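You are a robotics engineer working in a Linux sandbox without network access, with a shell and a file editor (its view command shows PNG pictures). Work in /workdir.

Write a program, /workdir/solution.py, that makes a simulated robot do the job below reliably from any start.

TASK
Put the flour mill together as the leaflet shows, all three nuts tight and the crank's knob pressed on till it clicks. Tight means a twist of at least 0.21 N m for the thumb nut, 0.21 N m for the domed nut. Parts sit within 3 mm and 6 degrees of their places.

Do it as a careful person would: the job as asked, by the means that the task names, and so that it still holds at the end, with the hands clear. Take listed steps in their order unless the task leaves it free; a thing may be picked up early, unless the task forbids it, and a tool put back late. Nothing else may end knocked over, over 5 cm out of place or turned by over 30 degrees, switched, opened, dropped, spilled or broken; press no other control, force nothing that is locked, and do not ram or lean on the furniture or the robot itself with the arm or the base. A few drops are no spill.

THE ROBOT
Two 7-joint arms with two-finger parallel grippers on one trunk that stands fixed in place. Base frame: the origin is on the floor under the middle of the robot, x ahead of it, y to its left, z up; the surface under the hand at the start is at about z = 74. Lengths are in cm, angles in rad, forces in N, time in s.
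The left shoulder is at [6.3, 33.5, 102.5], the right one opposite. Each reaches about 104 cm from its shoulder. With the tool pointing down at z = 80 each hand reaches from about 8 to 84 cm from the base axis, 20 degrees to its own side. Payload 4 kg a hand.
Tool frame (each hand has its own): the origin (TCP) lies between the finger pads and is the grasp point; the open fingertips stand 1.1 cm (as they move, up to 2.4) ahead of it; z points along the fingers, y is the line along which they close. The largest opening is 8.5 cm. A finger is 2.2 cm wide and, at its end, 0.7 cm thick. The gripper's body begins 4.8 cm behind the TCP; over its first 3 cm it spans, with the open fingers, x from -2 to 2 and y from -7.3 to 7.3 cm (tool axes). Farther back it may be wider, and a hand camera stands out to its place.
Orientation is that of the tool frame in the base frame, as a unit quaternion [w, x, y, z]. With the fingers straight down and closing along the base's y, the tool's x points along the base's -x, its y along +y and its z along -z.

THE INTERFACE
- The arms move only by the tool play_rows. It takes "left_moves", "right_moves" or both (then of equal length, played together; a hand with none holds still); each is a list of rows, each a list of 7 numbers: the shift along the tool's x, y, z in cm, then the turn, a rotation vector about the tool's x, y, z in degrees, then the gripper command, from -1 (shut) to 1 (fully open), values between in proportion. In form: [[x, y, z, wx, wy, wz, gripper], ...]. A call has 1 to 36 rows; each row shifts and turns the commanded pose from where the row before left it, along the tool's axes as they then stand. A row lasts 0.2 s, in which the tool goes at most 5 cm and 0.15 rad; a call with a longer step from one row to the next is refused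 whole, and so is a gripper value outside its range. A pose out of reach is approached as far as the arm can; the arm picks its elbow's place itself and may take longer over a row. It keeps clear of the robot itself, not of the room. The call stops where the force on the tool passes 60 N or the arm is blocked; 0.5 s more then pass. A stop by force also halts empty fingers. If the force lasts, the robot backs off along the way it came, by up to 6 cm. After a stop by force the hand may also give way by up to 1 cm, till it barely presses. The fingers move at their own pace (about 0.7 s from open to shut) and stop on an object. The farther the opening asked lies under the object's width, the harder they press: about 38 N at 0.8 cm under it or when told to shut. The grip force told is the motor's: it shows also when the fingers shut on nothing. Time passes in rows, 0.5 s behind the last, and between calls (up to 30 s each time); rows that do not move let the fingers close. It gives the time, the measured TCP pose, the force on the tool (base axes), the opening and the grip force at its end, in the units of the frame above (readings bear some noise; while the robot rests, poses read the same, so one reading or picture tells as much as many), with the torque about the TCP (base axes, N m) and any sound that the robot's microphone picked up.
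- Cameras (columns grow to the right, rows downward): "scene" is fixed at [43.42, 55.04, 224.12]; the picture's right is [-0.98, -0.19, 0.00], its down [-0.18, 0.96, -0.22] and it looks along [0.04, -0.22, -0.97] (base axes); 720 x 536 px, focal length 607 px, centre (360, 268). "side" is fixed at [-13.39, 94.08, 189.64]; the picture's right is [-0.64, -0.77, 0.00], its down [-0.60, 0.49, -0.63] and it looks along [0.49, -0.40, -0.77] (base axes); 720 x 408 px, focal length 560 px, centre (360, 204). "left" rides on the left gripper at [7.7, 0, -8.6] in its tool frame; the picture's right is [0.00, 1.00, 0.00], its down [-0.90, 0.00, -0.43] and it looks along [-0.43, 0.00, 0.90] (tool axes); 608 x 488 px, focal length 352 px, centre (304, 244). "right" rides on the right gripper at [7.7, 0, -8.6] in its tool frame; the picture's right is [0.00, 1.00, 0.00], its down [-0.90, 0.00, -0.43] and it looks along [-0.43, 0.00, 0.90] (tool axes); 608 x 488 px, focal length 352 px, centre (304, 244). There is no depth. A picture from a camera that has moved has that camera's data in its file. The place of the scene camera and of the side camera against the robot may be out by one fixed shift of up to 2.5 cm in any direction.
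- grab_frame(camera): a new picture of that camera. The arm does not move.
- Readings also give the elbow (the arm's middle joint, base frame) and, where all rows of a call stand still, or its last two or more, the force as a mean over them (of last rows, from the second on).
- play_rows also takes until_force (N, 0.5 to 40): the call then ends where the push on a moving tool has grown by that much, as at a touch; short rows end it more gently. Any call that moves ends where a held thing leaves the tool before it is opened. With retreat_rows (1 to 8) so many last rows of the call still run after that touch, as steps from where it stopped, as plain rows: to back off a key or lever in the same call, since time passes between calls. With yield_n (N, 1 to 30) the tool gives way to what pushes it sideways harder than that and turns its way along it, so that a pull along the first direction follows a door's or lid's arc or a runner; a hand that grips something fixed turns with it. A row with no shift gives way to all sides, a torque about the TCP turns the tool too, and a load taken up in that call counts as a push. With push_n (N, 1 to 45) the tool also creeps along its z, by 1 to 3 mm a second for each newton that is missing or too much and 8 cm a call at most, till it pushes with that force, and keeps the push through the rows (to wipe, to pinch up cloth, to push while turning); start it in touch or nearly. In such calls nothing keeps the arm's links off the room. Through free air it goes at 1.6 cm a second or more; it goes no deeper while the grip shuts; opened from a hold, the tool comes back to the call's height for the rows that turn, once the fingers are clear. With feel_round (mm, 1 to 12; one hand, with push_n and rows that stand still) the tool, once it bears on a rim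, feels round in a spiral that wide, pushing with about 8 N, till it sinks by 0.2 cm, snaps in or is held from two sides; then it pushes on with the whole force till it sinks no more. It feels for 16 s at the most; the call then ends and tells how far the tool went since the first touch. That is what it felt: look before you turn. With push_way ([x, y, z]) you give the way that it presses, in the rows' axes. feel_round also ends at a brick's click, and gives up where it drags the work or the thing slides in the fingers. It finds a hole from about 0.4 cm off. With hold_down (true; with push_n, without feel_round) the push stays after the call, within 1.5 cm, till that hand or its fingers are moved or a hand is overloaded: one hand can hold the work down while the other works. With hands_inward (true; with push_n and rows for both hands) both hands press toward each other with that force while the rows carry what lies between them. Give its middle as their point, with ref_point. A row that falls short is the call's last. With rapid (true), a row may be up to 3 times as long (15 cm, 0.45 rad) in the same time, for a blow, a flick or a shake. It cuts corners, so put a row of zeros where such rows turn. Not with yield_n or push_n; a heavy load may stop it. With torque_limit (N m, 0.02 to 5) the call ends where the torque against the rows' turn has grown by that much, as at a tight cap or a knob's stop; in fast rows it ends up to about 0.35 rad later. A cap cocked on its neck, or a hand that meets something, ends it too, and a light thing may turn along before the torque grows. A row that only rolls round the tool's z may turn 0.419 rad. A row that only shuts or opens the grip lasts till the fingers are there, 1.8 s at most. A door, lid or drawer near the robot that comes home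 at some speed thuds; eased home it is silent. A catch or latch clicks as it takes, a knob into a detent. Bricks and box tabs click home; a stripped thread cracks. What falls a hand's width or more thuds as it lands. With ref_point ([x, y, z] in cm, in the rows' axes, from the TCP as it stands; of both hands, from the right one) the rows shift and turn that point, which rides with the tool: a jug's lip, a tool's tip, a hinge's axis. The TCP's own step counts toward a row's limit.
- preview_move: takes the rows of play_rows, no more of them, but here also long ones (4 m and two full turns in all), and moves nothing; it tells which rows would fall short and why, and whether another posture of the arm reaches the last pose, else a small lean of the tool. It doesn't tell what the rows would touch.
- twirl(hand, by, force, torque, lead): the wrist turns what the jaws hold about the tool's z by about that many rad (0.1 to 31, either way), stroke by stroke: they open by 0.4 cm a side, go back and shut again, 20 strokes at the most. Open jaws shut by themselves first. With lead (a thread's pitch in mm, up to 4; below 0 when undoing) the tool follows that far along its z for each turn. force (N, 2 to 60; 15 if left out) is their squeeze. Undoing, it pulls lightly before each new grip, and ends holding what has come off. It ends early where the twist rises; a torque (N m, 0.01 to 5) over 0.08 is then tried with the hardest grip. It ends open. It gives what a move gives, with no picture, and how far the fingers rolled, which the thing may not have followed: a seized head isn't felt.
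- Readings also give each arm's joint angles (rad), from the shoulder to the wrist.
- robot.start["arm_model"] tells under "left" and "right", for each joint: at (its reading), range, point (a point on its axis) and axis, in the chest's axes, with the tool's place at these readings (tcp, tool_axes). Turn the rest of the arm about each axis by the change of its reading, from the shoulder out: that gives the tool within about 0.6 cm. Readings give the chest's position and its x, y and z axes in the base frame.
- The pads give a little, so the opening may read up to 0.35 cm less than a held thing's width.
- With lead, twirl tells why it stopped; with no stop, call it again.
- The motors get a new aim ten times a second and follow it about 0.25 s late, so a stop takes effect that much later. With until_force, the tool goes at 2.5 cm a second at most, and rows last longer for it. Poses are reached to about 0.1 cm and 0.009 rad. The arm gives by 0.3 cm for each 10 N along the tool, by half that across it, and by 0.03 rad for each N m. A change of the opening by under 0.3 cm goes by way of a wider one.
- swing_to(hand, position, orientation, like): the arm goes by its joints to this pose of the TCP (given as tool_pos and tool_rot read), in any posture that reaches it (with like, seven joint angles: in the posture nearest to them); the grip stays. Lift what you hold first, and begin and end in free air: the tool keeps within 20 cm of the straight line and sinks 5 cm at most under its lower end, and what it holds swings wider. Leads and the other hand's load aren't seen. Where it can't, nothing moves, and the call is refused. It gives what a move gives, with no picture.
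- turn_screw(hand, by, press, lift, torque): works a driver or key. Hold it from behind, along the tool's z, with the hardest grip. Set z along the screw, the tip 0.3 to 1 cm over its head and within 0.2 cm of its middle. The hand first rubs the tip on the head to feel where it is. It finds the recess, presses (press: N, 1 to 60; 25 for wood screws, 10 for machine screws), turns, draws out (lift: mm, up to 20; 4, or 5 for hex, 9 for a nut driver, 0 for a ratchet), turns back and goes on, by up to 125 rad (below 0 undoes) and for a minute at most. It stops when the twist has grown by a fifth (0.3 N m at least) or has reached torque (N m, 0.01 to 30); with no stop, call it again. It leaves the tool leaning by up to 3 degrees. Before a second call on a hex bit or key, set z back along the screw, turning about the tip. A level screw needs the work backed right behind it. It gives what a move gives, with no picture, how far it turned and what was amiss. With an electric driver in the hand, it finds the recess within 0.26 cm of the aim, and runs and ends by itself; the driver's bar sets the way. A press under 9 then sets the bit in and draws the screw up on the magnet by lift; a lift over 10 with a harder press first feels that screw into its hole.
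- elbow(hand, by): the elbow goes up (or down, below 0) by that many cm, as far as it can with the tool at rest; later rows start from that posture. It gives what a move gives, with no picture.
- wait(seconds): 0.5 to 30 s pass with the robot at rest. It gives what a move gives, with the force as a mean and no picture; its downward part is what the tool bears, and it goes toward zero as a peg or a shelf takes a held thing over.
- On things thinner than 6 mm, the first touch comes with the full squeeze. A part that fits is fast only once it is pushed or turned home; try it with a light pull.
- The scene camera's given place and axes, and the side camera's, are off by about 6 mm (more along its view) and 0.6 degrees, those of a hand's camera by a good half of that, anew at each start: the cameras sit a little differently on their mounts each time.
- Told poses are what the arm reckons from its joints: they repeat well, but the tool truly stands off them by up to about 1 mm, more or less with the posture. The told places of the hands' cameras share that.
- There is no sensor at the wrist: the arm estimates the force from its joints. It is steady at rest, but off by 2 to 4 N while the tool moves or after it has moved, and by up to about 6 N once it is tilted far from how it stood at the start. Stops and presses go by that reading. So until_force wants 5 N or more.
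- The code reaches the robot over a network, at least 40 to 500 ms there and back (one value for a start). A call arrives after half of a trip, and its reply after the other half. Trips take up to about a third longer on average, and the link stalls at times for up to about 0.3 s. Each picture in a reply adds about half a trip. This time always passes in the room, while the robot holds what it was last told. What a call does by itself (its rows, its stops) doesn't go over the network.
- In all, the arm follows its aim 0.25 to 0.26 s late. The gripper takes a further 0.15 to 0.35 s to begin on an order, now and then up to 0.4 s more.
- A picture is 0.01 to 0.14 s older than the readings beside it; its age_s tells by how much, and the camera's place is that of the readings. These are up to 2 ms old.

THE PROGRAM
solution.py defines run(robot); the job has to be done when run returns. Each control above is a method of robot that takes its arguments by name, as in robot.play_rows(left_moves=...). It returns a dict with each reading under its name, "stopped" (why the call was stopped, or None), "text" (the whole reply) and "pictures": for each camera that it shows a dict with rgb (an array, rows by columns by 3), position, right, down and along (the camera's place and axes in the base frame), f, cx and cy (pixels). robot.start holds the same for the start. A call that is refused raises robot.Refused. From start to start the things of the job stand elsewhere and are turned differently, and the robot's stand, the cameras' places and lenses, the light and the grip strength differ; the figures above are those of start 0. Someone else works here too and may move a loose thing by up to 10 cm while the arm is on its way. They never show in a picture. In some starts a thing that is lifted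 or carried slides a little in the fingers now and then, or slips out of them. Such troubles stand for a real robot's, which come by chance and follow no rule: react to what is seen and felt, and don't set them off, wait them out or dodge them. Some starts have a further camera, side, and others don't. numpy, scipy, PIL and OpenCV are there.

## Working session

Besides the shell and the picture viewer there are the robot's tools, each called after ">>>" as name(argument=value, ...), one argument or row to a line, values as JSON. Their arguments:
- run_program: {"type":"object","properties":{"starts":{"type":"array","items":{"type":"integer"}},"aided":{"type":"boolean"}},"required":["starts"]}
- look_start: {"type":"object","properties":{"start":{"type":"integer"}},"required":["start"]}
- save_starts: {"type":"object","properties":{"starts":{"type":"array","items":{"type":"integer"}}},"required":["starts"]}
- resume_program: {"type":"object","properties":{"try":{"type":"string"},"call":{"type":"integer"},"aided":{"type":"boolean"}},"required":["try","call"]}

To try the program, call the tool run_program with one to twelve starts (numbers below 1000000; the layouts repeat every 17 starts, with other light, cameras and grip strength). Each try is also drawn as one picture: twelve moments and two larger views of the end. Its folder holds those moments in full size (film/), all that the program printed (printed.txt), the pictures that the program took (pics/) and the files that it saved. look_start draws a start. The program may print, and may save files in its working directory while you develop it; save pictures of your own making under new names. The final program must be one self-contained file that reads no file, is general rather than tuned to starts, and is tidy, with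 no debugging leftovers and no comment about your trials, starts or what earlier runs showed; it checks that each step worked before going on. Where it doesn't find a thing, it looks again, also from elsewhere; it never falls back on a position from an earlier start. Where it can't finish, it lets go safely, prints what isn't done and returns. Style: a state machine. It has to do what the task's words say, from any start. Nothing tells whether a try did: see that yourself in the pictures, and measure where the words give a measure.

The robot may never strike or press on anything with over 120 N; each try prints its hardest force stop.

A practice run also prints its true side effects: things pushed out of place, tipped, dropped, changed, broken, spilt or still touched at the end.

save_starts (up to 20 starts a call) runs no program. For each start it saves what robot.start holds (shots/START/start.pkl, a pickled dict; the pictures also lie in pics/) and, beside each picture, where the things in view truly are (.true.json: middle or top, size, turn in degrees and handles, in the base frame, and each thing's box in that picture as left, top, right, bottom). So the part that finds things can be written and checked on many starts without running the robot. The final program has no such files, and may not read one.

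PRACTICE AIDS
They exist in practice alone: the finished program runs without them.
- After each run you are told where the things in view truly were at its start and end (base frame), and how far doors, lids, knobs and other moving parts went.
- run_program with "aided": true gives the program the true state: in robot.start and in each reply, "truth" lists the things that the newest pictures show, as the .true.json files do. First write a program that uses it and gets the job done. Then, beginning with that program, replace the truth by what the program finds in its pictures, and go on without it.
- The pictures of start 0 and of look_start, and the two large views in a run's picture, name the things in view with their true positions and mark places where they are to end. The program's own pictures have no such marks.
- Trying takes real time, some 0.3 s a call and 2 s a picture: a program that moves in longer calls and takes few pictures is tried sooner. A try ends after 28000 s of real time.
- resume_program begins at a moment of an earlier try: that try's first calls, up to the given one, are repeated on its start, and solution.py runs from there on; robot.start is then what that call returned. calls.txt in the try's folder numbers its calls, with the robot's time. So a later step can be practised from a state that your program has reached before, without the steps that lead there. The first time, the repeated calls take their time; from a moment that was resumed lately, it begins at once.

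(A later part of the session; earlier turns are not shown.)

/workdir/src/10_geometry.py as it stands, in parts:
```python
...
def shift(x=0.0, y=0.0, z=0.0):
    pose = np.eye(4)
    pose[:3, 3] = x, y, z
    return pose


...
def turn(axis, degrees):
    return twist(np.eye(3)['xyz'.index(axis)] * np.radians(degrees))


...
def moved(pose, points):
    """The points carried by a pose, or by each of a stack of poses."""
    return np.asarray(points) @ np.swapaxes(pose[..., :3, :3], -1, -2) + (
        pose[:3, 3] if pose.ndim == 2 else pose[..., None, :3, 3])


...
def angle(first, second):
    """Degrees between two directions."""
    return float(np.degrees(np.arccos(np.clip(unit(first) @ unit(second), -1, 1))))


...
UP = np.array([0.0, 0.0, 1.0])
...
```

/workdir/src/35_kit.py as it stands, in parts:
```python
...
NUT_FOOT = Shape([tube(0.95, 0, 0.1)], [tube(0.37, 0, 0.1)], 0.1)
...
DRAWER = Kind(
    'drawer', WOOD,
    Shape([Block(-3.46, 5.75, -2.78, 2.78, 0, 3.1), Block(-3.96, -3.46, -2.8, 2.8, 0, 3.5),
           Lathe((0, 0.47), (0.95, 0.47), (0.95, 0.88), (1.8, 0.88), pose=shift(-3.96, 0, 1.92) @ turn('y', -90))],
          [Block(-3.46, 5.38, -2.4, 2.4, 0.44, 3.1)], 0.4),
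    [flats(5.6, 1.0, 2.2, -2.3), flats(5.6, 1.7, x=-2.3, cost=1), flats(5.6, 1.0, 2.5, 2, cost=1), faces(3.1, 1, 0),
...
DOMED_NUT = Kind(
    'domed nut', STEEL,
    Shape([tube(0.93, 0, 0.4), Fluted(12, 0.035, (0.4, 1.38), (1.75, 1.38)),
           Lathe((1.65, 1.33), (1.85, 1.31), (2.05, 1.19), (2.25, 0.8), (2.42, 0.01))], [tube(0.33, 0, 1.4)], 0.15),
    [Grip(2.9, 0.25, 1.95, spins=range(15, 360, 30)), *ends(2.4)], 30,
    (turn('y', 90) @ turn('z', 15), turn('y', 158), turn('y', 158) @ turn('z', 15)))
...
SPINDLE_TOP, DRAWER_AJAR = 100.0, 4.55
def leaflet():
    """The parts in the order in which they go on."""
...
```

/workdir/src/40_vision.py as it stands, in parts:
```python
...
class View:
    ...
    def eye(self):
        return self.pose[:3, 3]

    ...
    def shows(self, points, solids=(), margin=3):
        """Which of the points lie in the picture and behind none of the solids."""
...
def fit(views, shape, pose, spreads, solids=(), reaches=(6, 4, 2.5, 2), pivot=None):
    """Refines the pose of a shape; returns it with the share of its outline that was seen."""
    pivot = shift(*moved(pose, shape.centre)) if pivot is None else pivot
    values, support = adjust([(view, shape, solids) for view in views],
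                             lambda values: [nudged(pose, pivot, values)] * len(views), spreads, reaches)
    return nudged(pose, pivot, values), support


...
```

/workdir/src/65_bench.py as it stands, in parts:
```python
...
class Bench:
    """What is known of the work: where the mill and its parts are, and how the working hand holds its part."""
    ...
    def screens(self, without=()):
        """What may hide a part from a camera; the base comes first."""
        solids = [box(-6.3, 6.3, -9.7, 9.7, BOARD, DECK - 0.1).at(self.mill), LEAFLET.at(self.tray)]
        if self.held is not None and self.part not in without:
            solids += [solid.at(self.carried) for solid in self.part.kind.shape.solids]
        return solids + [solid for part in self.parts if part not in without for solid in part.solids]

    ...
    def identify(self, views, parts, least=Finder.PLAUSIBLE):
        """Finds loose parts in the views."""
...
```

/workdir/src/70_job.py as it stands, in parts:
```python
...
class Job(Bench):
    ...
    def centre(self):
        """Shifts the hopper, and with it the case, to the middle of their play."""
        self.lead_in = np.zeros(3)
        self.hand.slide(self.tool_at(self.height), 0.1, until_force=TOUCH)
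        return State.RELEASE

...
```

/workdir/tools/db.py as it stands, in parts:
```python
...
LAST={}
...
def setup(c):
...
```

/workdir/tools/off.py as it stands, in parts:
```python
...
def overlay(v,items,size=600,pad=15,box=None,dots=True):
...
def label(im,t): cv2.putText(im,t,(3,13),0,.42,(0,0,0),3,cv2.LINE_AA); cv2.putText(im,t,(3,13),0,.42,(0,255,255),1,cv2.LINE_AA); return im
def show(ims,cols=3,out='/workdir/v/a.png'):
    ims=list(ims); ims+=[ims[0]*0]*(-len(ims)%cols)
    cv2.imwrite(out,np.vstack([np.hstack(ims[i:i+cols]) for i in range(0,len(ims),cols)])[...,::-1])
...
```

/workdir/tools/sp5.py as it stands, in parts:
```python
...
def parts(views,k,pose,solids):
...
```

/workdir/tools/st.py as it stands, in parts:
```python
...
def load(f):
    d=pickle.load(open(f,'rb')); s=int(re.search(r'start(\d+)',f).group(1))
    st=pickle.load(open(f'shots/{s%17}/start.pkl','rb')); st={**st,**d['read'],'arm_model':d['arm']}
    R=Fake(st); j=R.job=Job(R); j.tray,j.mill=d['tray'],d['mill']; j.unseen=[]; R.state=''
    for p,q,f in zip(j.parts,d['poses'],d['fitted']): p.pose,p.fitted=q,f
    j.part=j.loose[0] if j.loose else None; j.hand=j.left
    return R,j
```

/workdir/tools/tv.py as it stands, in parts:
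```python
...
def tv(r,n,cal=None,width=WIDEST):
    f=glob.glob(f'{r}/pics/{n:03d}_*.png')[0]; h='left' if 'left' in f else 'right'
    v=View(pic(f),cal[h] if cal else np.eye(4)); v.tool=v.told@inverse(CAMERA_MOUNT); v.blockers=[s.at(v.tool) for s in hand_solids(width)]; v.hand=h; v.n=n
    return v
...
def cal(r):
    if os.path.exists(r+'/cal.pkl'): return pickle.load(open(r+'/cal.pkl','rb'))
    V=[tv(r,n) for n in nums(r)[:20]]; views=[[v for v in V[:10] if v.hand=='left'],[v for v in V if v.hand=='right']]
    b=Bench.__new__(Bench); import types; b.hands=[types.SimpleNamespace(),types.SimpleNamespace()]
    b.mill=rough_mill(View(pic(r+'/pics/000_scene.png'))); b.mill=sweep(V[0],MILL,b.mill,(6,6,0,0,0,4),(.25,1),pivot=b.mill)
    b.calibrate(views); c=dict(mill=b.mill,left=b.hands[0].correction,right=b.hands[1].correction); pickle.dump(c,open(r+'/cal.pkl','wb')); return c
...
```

```bash
cd /workdir && export OMP_NUM_THREADS=1 OPENBLAS_NUM_THREADS=1 && for s in 3398 3604 3707; do ls runs/023_start$s/pics | grep png | sort -n | tail -58 | tr '\n' ' ' | sed 's/.png//g; s/_left/l/g; s/_right/r/g'; echo; done; cat > tools/dn1.py <<'EOF'
from tv import *
import db
def bench(r):
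    c=cal(r); b=Bench.__new__(Bench); b.parts=leaflet(); b.held=None; b.unseen=[]; b.tray=b.mill=c['mill']
    for p in b.parts[:-2]: p.pose=b.mill@shift(*p.way*-DRAWER_AJAR*(p.kind is DRAWER))@p.seat; p.fitted=True
    b.part=b.parts[-2]; return b,c
if __name__=='__main__':
    r='runs/023_start3192'; b,c=bench(r); V=[tv(r,n,c) for n in (917,919,921,923)]; p=b.part
    p.trail=[np.array([48,8,76.])]*2
    b.identify(V,[p])
    R=sorted(db.LAST['r'],key=lambda e:-e[0])[:10]
    for s,q in R: print(round(s,2),moved(q,DOMED_NUT.shape.centre),q[:3,2])
    V.append(tv(r,927,c,5)); ims=[]
    ly=next(q for s,q in R if abs(q[2,2])<.5)
    for q,d in((p.pose,False),(p.pose,True),(ly,True)): ims+=[overlay(v,[(DOMED_NUT.shape,q,())],300,dots=d) for v in V]
    show(ims,5)
EOF
python tools/dn1.py
```

```text
672l 677l 684l 690l 693l 699l 710l 714l 720l 723l 728l 731l 735l 741l 748l 750l 752l 754l 760l 766l 769l 772l 774l 776l 778l 781l 783l 787l 790l 793l 795l 797l 799l 801l 805r 807r 809r 812r 814r 818r 820r 822r 824r 826r 832l 839l 842l 848l 852r 862l 871r 877r 885r 898l 904l 907l 912l 918l 
571l 577l 580l 588l 592l 595l 601l 604l 611l 614l 617l 623l 626l 633l 636l 640l 646l 649l 655l 666l 671l 677l 682l 689l 695l 698l 705l 714l 719l 725l 728l 733l 736l 740l 749l 751l 753l 755l 763r 769r 775r 786l 792l 796l 804l 810l 813l 820l 825r 834l 844r 850r 862r 875l 881l 884l 889l 895l 
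592l 596l 602l 604l 612l 616l 620l 626l 629l 637l 642l 645l 651l 657l 660l 667l 670l 674l 680l 683l 690l 700l 704l 710l 712l 719l 729l 733l 739l 745l 747l 749l 751l 755l 761l 766l 773l 779l 782l 787l 790l 794l 800l 805l 807l 809l 811l 814l 821l 824l 830l 835r 846l 856l 862l 865l 870l 875l 
0.42 [47.178  6.984 76.414] [-0.001 -0.002  1.   ]
0.32 [47.386  7.066 76.46 ] [ 0.335 -0.163 -0.928]
0.31 [47.206  7.008 76.254] [ 0.144 -0.16  -0.976]
0.31 [47.201  7.006 76.255] [ 0.136 -0.152 -0.979]
0.3 [47.261  7.037 76.462] [ 0.326  0.191 -0.926]
0.3 [47.203  7.071 76.402] [-0.002 -0.004 -1.   ]
0.21 [30.592  2.895 76.411] [0.    0.001 1.   ]
0.2 [30.55  -3.345 76.333] [-0.123 -0.006  0.992]
0.19 [30.848 -3.421 76.406] [0.001 0.    1.   ]
0.18 [30.402  1.2   75.837] [-0.5   -0.007  0.866]Traceback (most recent call last):
  File "/workdir/tools/dn1.py", line 14, in <module>
    ly=next(q for s,q in R if abs(q[2,2])<.5)
StopIteration
```

View /workdir/v/a.png

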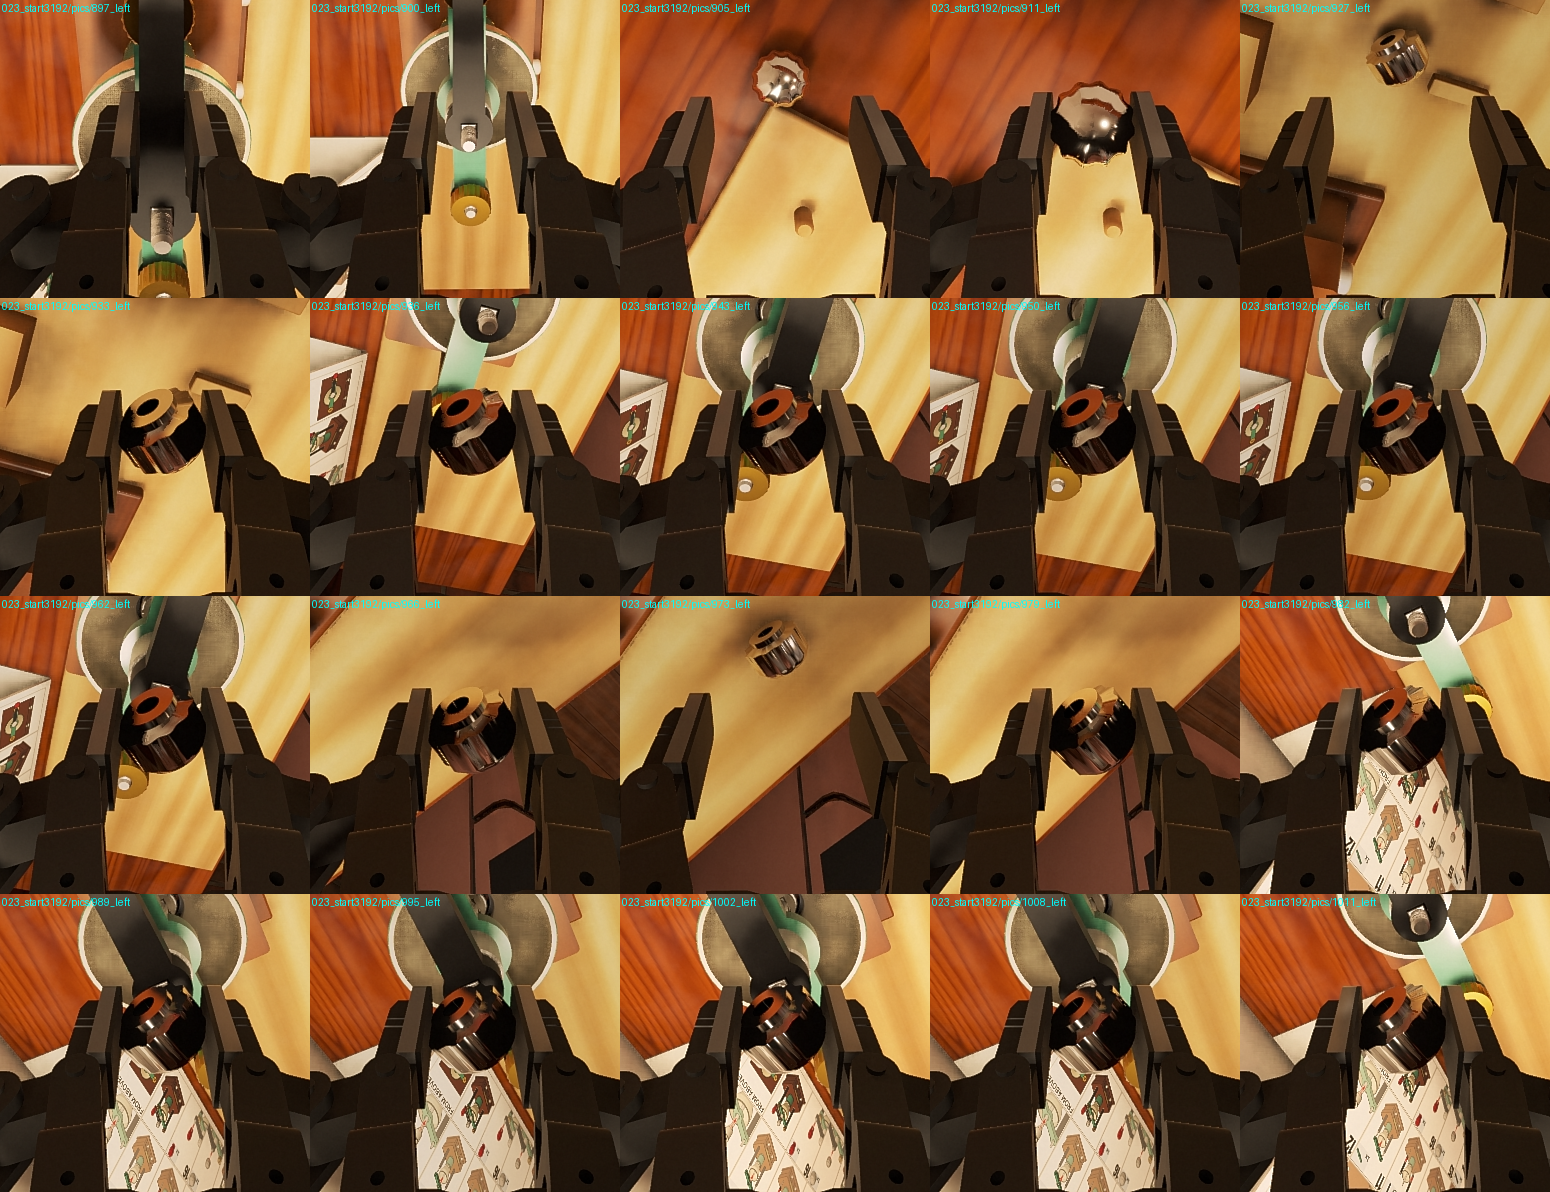

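```bash
cd /workdir && export OMP_NUM_THREADS=1 OPENBLAS_NUM_THREADS=1 && cat > tools/dn2.py <<'EOF'
from dn1 import *
import time
K=DOMED_NUT
def cases():
    if os.path.exists('/tmp/dn.pkl'): return pickle.load(open('/tmp/dn.pkl','rb'))
    out=[]
    for s,ns in((3192,(917,919,921,923)),(3398,(748,750,752,754)),(3398,(772,774,776,778)),(3604,(749,751,753,755)),(3707,(805,807,809,811))):
        r=f'runs/023_start{s}'; b,c=bench(r); V=[tv(r,n,c) for n in ns]; p=b.part
        at=np.mean([v.eye+v.pose[:3,2]*(76-v.eye[2])/v.pose[2,2] for v in V],0); p.trail=[at]*2; b.identify(V,[p],.2)
        if p.pose is not None: out.append((f'{s}/{ns[0]}',V,p.pose,b.screens([p])))
    for i in(17,43,56,70):
        b,p,V,T=db.setup(db.C[i]); b.identify(V,[p]); V=sorted(V,key=lambda v:angle(v.eye-p.centre,UP)+99*(not v.shows(p.centre[None])[0]))[:4]; out.append((str(i),V,p.pose,b.screens([p])))
    for o in out:
        for v in o[1]: v.__dict__.pop('image',0); v.__dict__.pop('grain',0)
    pickle.dump(out,open('/tmp/dn.pkl','wb')); return out
if __name__=='__main__':
  ims=[]
  for name,V,pose,S in cases():
    t0=time.time(); c=moved(pose,K.shape.centre); low=moved(pose,K.shape.points)[:,2].min(); R=[]
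    for A in [np.eye(4),turn('z',15),turn('x',180)]+[turn('z',y)@a for a in K.lying for y in range(0,360,20)]:
        q=A@shift(*-K.shape.centre); q=shift(*c[:2],low-moved(q,K.shape.points)[:,2].min())@q
        q,s=fit(V,K.shape,q,(.3,.3,.05,1,1,10),S,(4,3,2))
        W=[v for v in V if angle(q[:3,3]-v.eye,q[:3,2])<80]
        R.append((s,q,fit(W,NUT_FOOT,q,(.1,.1,.1,2,2,2),S,(3,2))[1] if W else -1))
    R.sort(key=lambda e:-e[0]); print(name,c,pose[:3,2],f'{time.time()-t0:.1f}s')
    for lo,hi in((.9,2),(-.5,.5),(-2,-.5)):
        for s,q,f in [e for e in R if lo<e[1][2,2]<hi][:1+2*(lo==-.5)]: print('   ',round(s,2),q[:3,2].round(2),round(f,2))
    V=(V*4)[:4]
    ims+=[label(overlay(v,[(K.shape,R[0][1],())],190,pad=6,dots=d),name) for d in(0,1) for v in V]
  show(ims,8)
EOF
time python tools/dn2.py
```

```text
3192/917 [47.178  6.984 76.41 ] [0. 0. 1.] 3.0s
    0.43 [0. 0. 1.] -1
    0.33 [0.82 0.57 0.  ] -1
    0.32 [0.94 0.33 0.  ] -1
    0.27 [-0.4  -0.92 -0.  ] 0.26
    0.4 [ 0.05 -0.37 -0.93] 0.34
3398/748 [42.97  12.958 76.41 ] [0. 0. 1.] 3.4s
    0.45 [-0. -0.  1.] -1
    0.29 [0.92 0.39 0.  ] -1
    0.29 [-0.93 -0.38  0.  ] 0.23
    0.27 [-0.7  -0.71  0.  ] 0.19
    0.39 [-0. -0. -1.] 0.35
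3398/772 [65.408 23.541 76.587] [ 0.997  0.079 -0.001] 2.8s
    0.09 [ 0. -0.  1.] -1
    0.2 [ 0.98  0.19 -0.  ] -1
    0.18 [ 1.    0.02 -0.  ] -1
    0.16 [-1.   -0.08  0.  ] 0.27
    0.13 [ 0.24  0.29 -0.93] 0.1
3604/749 [ 69.113 -22.85   75.293] [-0.486 -0.152 -0.86 ] 3.2s
    0.36 [0. 0. 1.] -1
    0.31 [-1.    0.01  0.  ] -1
    0.29 [-0.92  0.4  -0.  ] -1
    0.27 [-0.76  0.65  0.  ] -1
    0.47 [-0.36 -0.13 -0.92] 0.53
3707/805 [52.837  3.007 76.41 ] [0. 0. 1.] 3.0s
    0.49 [0. 0. 1.] -1
    0.41 [ 0.15 -0.99  0.  ] -1
    0.38 [-0.18 -0.98 -0.  ] -1
    0.36 [-0.53 -0.85  0.  ] -1
    0.41 [ 0. -0. -1.] 0.38
17 [34.067 26.013 76.41 ] [0. 0. 1.] 3.0s
    0.39 [-0. -0.  1.] -1
    0.38 [-0.86  0.5   0.  ] 0.37
    0.36 [-0.78  0.63 -0.  ] 0.34
    0.29 [ 0.82 -0.58 -0.  ] -1
    0.34 [-0.28 -0.24 -0.93] 0.32
43 [44.821 17.221 76.41 ] [0. 0. 1.] 3.2s
    0.58 [-0.  0.  1.] -1
    0.38 [ 0.85 -0.53  0.  ] -1
    0.36 [ 0.94 -0.33  0.  ] -1
    0.34 [0.99 0.12 0.  ] -1
    0.42 [ 0. -0. -1.] 0.36
56 [77.325 17.544 75.598] [ 0.072 -0.052  0.996] 3.2s
    0.49 [-0. -0.  1.] -1
    0.44 [-0.9  -0.44  0.  ] -1
    0.42 [-1.   -0.08  0.  ] -1
    0.42 [-0.8  -0.61 -0.  ] -1
    0.41 [-0. -0. -1.] 0.3
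70 [59.559 -4.178 76.41 ] [0. 0. 1.] 2.0s
    0.69 [-0. -0.  1.] -1
    0.71 [ 0.54 -0.84 -0.  ] 0.0
    0.68 [-0.75  0.66  0.  ] -1
    0.58 [ 0.21 -0.98 -0.  ] 0.0
    0.69 [-0.06 -0.37 -0.93] 0.0
real	1m32.657s
user	1m32.076s
sys	0m0.908s
```

View /workdir/v/a.png

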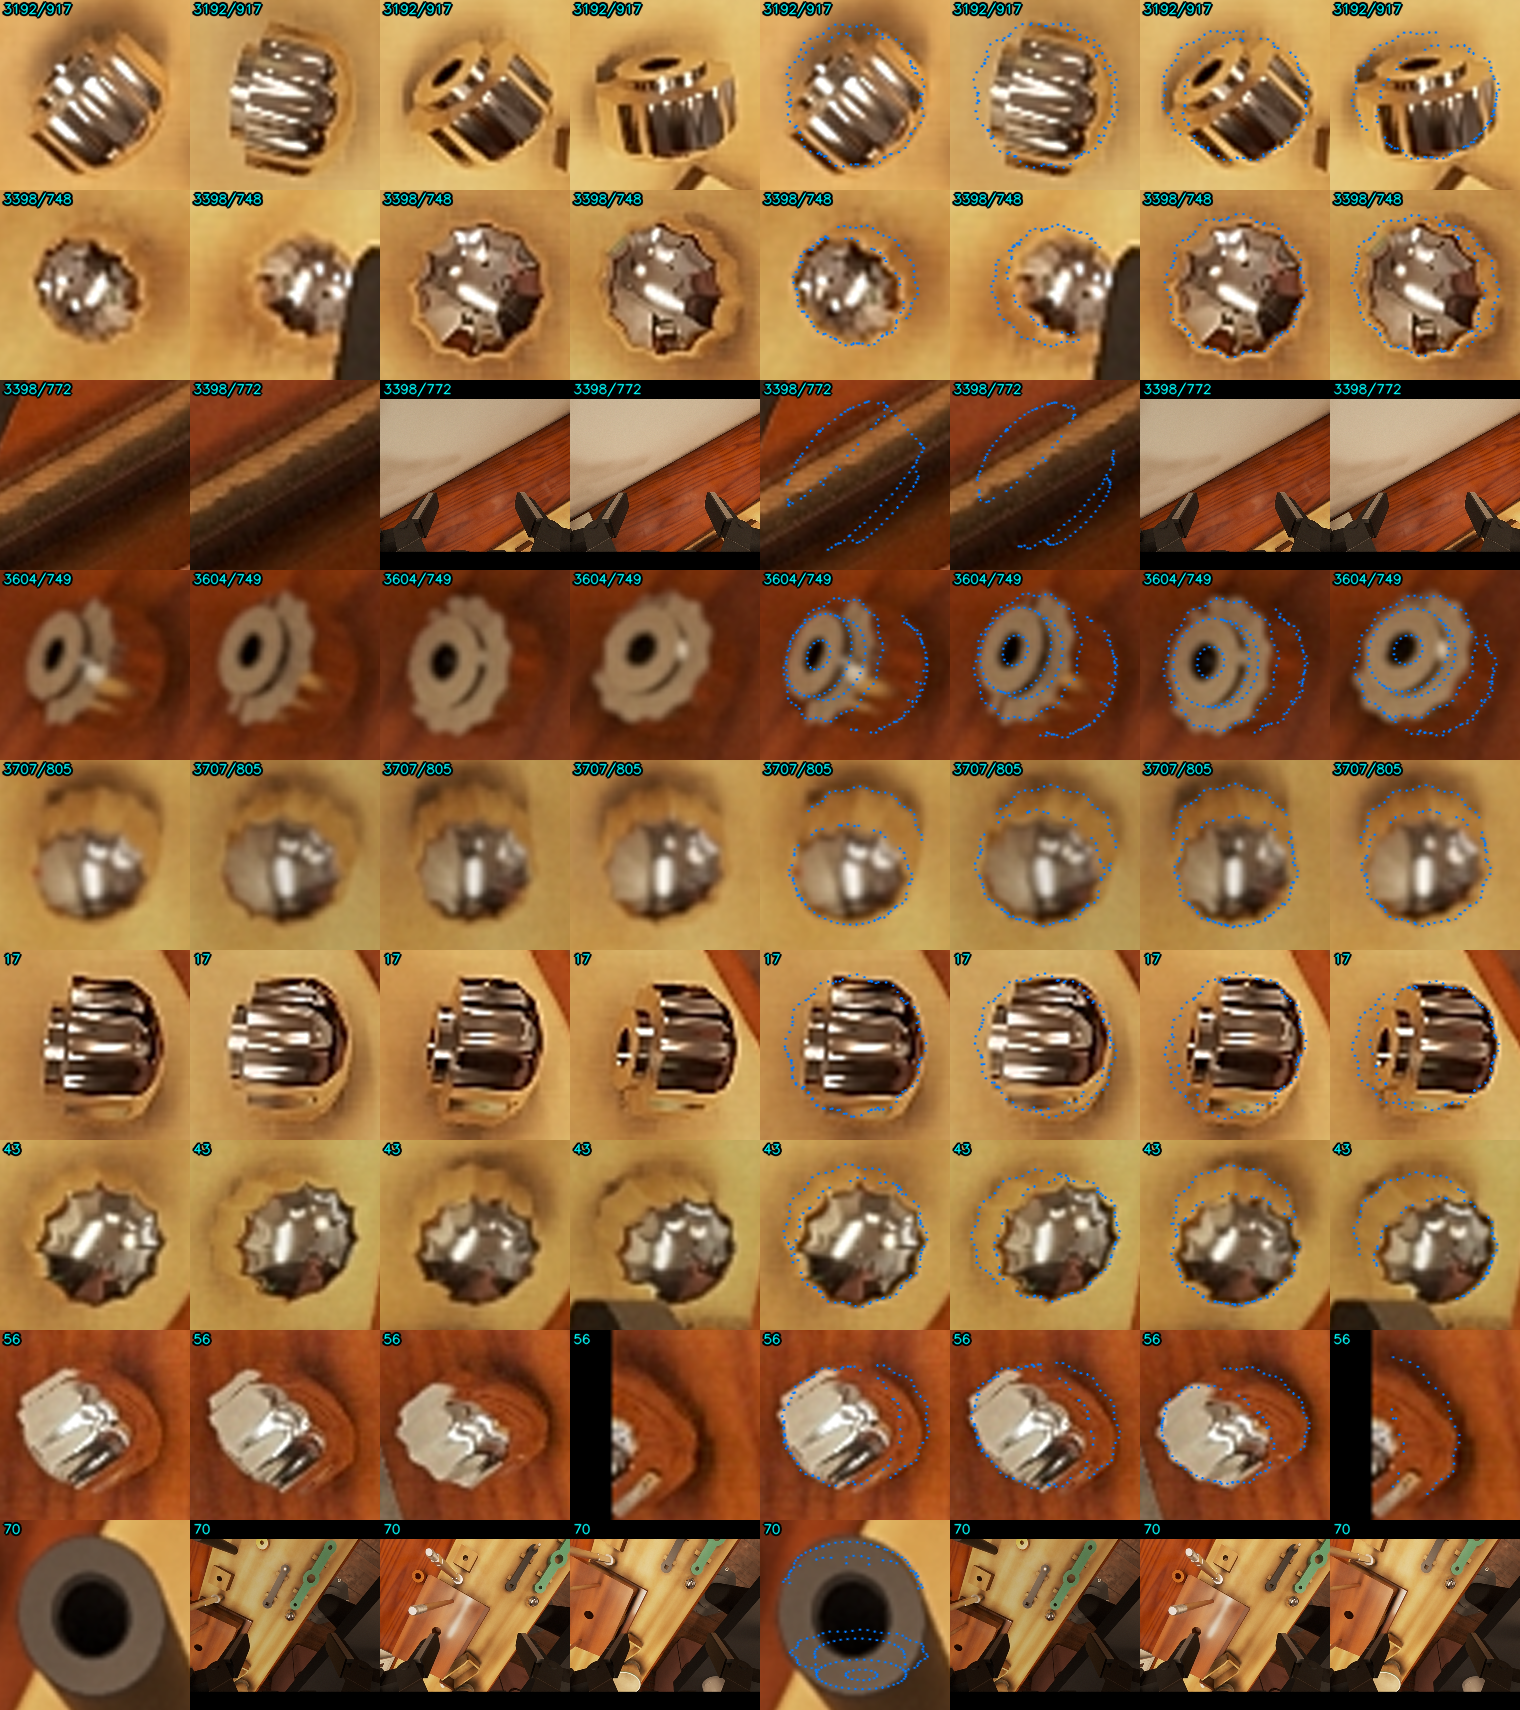

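```bash
cd /workdir && export OMP_NUM_THREADS=1 OPENBLAS_NUM_THREADS=1 && grep -n "^STEEL\|^DARK\|^PINE\|^MAHOGANY\|^GLARE\|^WHITE\|STEEL =\|DARK =" src/35_kit.py; cat exp/dbg.py | head -70; ls runs/021_start1956 | head -20; grep -n "domed" -A3 runs/021_start1956/log.txt | sed -n 1,30p | cut -c1-200
```

```text
54:GLARE = [((-30, 0, 0.8), (330, 0.25, 1))]
55:PINE = [((33, 0.25, 0.55), (58, 0.72, 1))]
56:MAHOGANY = [((10, 0.7, 0.15), (27, 1, 1))]
58:DARK = [((22, 0, 0), (330, 0.85, 0.45)), ((-30, 0, 0), (330, 0.45, 0.75))]
60:WHITE = [((-30, 0, 0.55), (330, 0.33, 1)), ((27, 0, 0), (38, 0.5, 1))]
61:STEEL = [((-30, 0, 0), (330, 0.3, 1)), ((18, 0, 0), (40, 0.5, 1)), ((22, 0, 0), (36, 0.72, 0.65))]


# ======== debug wrapper
import pickle, time, traceback, sys
np.set_printoptions(suppress=True,precision=2,linewidth=200)
_D=dict(n=0,job=None,calls=0,state='')
_log=open('log.txt','w'); _full=open('full.txt','w'); _fits=open('fits.pkl','wb')
def log(*a): print(*a,file=_log,flush=True)
def _m(p):
    j=_D['job']; return moved(inverse(j.mill),p) if j and j.mill is not None else np.array(p)
def _name(shape): return next((k for k,v in globals().items() if v is shape or getattr(v,'shape',None) is shape),'?')
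_call=Link.call
def _c(self,control,**a):
    _D['calls']+=1
    t0=time.time(); r=_call(self,control,**a); _D['w'+control]=_D.get('w'+control,0)+time.time()-t0
    if control=='grab_frame': _D['truth']=r.get('truth'); return r
    print('#',_D['calls'],control,r['text'],file=_full,flush=True)
    h=a.get('hand') or ('left' if 'left_moves' in a else 'right'); hand=getattr(_D['job'],h)
    o={k:v for k,v in a.items() if k not in('left_moves','right_moves','position','orientation','like','hand','push_way')}
    rows=a.get(h+'_moves'); known=('left','right','chest','time_s','stopped','text','pictures','truth')
    log(f"  #{_D['calls']} {r['time_s']:.0f}s {h[0]} {control[:5]}{len(rows) if rows else ''}",o or '',_m(hand.pose[:3,3]),'F',np.round(hand.read('ft_force')).astype(int),'w',hand.width,
        ('part %s'%_m((hand.pose@_D['job'].held)[:3,3])) if _D['job'].held is not None else '','TOUCH' if 'as much as was asked' in (r['stopped'] or '') else r['stopped'] or '',{k:v for k,v in r.items() if not k.startswith(known)} or '')
    return r
Link.call=_c
_look=Hand.look
def _l(self):
    v=_look(self); _D['n']+=1; v.n=_D['n']; j=_D['job']; t=_D.get('truth'); t=t.get('things') if isinstance(t,dict) else t
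    pickle.dump(dict(png=cv2.imencode('.png',v.rgb)[1],told=v.told,pose=v.pose,focal=v.focal,middle=v.middle,tag=self.name[0]+_D['state'],width=self.width,mill=j.mill,truth=t,held=j.held),open(f"v{v.n:03d}.pkl",'wb'))
    log(f"  look v{v.n} call {_D['calls']}",*[f"TRUE {_m(x['centre'])} yaw {x['yaw']} tilt {x['tilt']} z {x['foot_top_z']}" for x in t or [] if j.part and j.part.kind.name in x['name']])
    return v
Hand.look=_l
_fit=fit
def fit(views,shape,pose,spreads,solids=(),*a,**k):
    p,s=_fit(views,shape,pose,spreads,solids,*a,**k); who=sys._getframe(1).f_code.co_name
    if who=='refit': who=sys._getframe(2).f_code.co_name
    if who not in('sightings','tried','fit_held'):
        log(f"    fit {who} {_name(shape)} sup {s:.2f} c {_m(moved(p,shape.centre))} d {moved(p,shape.centre)-moved(pose,shape.centre)} rot {np.degrees(rotation_between(pose,p)).round(1)} yaw {heading(p):.1f} tilt {angle(p[:3,2],UP):.1f}")
        pickle.dump((views[-1].n,_D['state'],who,_name(shape),pose,p,s),_fits); _fits.flush()
    return p,s
_fh=fit_held
def fit_held(view,kind,pose,*a):
    p,s=_fh(view,kind,pose,*a); shape=kind.shape
    log(f"    fit inspect_load {_name(shape)} sup {s:.2f} c {_m(moved(p,shape.centre))} d {moved(p,shape.centre)-moved(pose,shape.centre)} rot {np.degrees(rotation_between(pose,p)).round(1)} yaw {heading(p):.1f} tilt {angle(p[:3,2],UP):.1f}")
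    pickle.dump((view.n,_D['state'],'inspect_load',_name(shape),pose,p,s),_fits); _fits.flush()
    return p,s
_lk=likeness
def likeness(*a):
    s=_lk(*a)
    if sys._getframe(1).f_code.co_name!='sightings': log(f'    likeness {s:.2f}')
    return s
_sg=Finder.sightings
def _s2(self,parts,taken):
    R=_sg(self,parts,taken); k=parts[0].kind
    if _D['state']!='survey' and _D['job'].part in parts or k is DOMED_NUT: log('    seen',k.name,*[f'{sc:.2f} {_m(moved(q,k.shape.centre)).round(1)} t{angle(q[:3,2],UP):.0f} |' for sc,q in sorted(R,key=lambda x:-x[0])[:3]])
    return R
Finder.sightings=_s2
_wg=Job.wiggle
def _w(self,c,r): log(f'    wiggle at {c:.2f} reach {r:.2f}'); return _wg(self,c,r)
Job.wiggle=_w
def _wrap(name):
    f=getattr(Job,name)
    def g(self):
        _D['job']=self; _D['state']=name
        log(f"{name.upper()} {self.part.kind.name if self.part else ''} cpu {time.process_time():.0f}",{k:round(v) for k,v in _D.items() if k[0]=='w'} if name in('choose','finish') else '')
        try: r=f(self)
        except Setback as e: log('!! SETBACK',name,self.part.kind.name if self.part else '',e); raise
        except Exception: log('!! '+traceback.format_exc()); raise
        if name=='approach' and self.move: m=self.move; log(f"    move {m.hand.name} cost {m.cost:.1f} fam {m.option.grasp.family[1:]} w {m.option.grasp.width} spin {m.option.grasp.spin} open {m.option.opening:.1f} ->",None if m.target is None else (_m(m.target[:3,3]),round(heading(m.target)),round(angle(m.target[:3,2],UP))))
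        if name=='carry': log('    lead_in',self.lead_in)
        if name in('survey','search'):
calls.txt
film
film.png
fits.pkl
full.txt
log.txt
pics
printed.txt
s0052.pkl
s0086.pkl
s0121.pkl
s0146.pkl
s0169.pkl
s0189.pkl
s0221.pkl
s0257.pkl
s0285.pkl
s0312.pkl
s0337.pkl
s0367.pkl
59:    seen domed nut 0.42 [ -4.5 -36.1  76.4] t0 | 0.38 [ -4.5 -36.2  76.3] t7 | 0.29 [ -4.6 -36.1  76.4] t158 |
60-    found drawer (array([ 0.23, 17.19, 76.95]), 0)
61-    found drawer (array([ 0.25, 26.4 , 76.95]), 0)
62-    found bearing (array([  2.5, -48.2,  75.2]), 0)
--
76:    found domed nut (array([ -4.51, -36.1 ,  76.41]), 0)
77-    found knob (array([  8.98, -26.18,  76.15]), 0)
78-CHOOSE  cpu 44 {'wswing_to': 146, 'wgrab_frame': 36}
79-APPROACH drawer cpu 48 
--
1032:APPROACH domed nut cpu 198 
1033-  #557 1833s l swing  [ -4.54 -36.12 103.95] F [-3  1 -3] w 2.58   
1034-  #558 1836s l swing  [ -4.52 -36.04  83.77] F [0 0 0] w 2.58   
1035-  #559 1837s l play_1  [ -4.5  -36.11  83.83] F [-1  0  0] w 5.09   
--
1042:PICK domed nut cpu 199 
1043-  #561 1840s l play_2  [ -4.45 -36.11  82.86] F [-1 -2 -2] w 5.09   
1044-  #562 1843s l play_11 {'until_force': 8} [ -4.51 -36.09  77.76] F [ 0  0 -1] w 5.09   
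1045-  #563 1844s l play_2  [ -4.52 -36.1   77.81] F [-1  1 -1] w 5.09   
--
1050:CARRY domed nut cpu 200 
1051-  #567 1854s l swing  [ -4.25 -36.09 111.04] F [ 0  0 -3] w 2.96 part [ -4.24 -36.11 108.47]  
1052-  #568 1858s l swing  [ -1.81   1.84 105.09] F [-4 -1 -2] w 2.96 part [ -1.79   1.83 102.53]  
1053-  look v117 call 569
--
1062:INSERT domed nut cpu 203 
1063-  #573 1868s l play_11 {'until_force': 7.0} [ -0.06   0.02 101.97] F [-2 -1 -1] w 2.96 part [-0.03  0.03 99.4 ] TOUCH 
1064-  #574 1870s l play_6 {'until_force': 7.0} [ -0.05   0.   101.95] F [-1 -2 -2] w 2.96 part [-0.02  0.   99.38] TOUCH 
1065-  look v118 call 575
--
```

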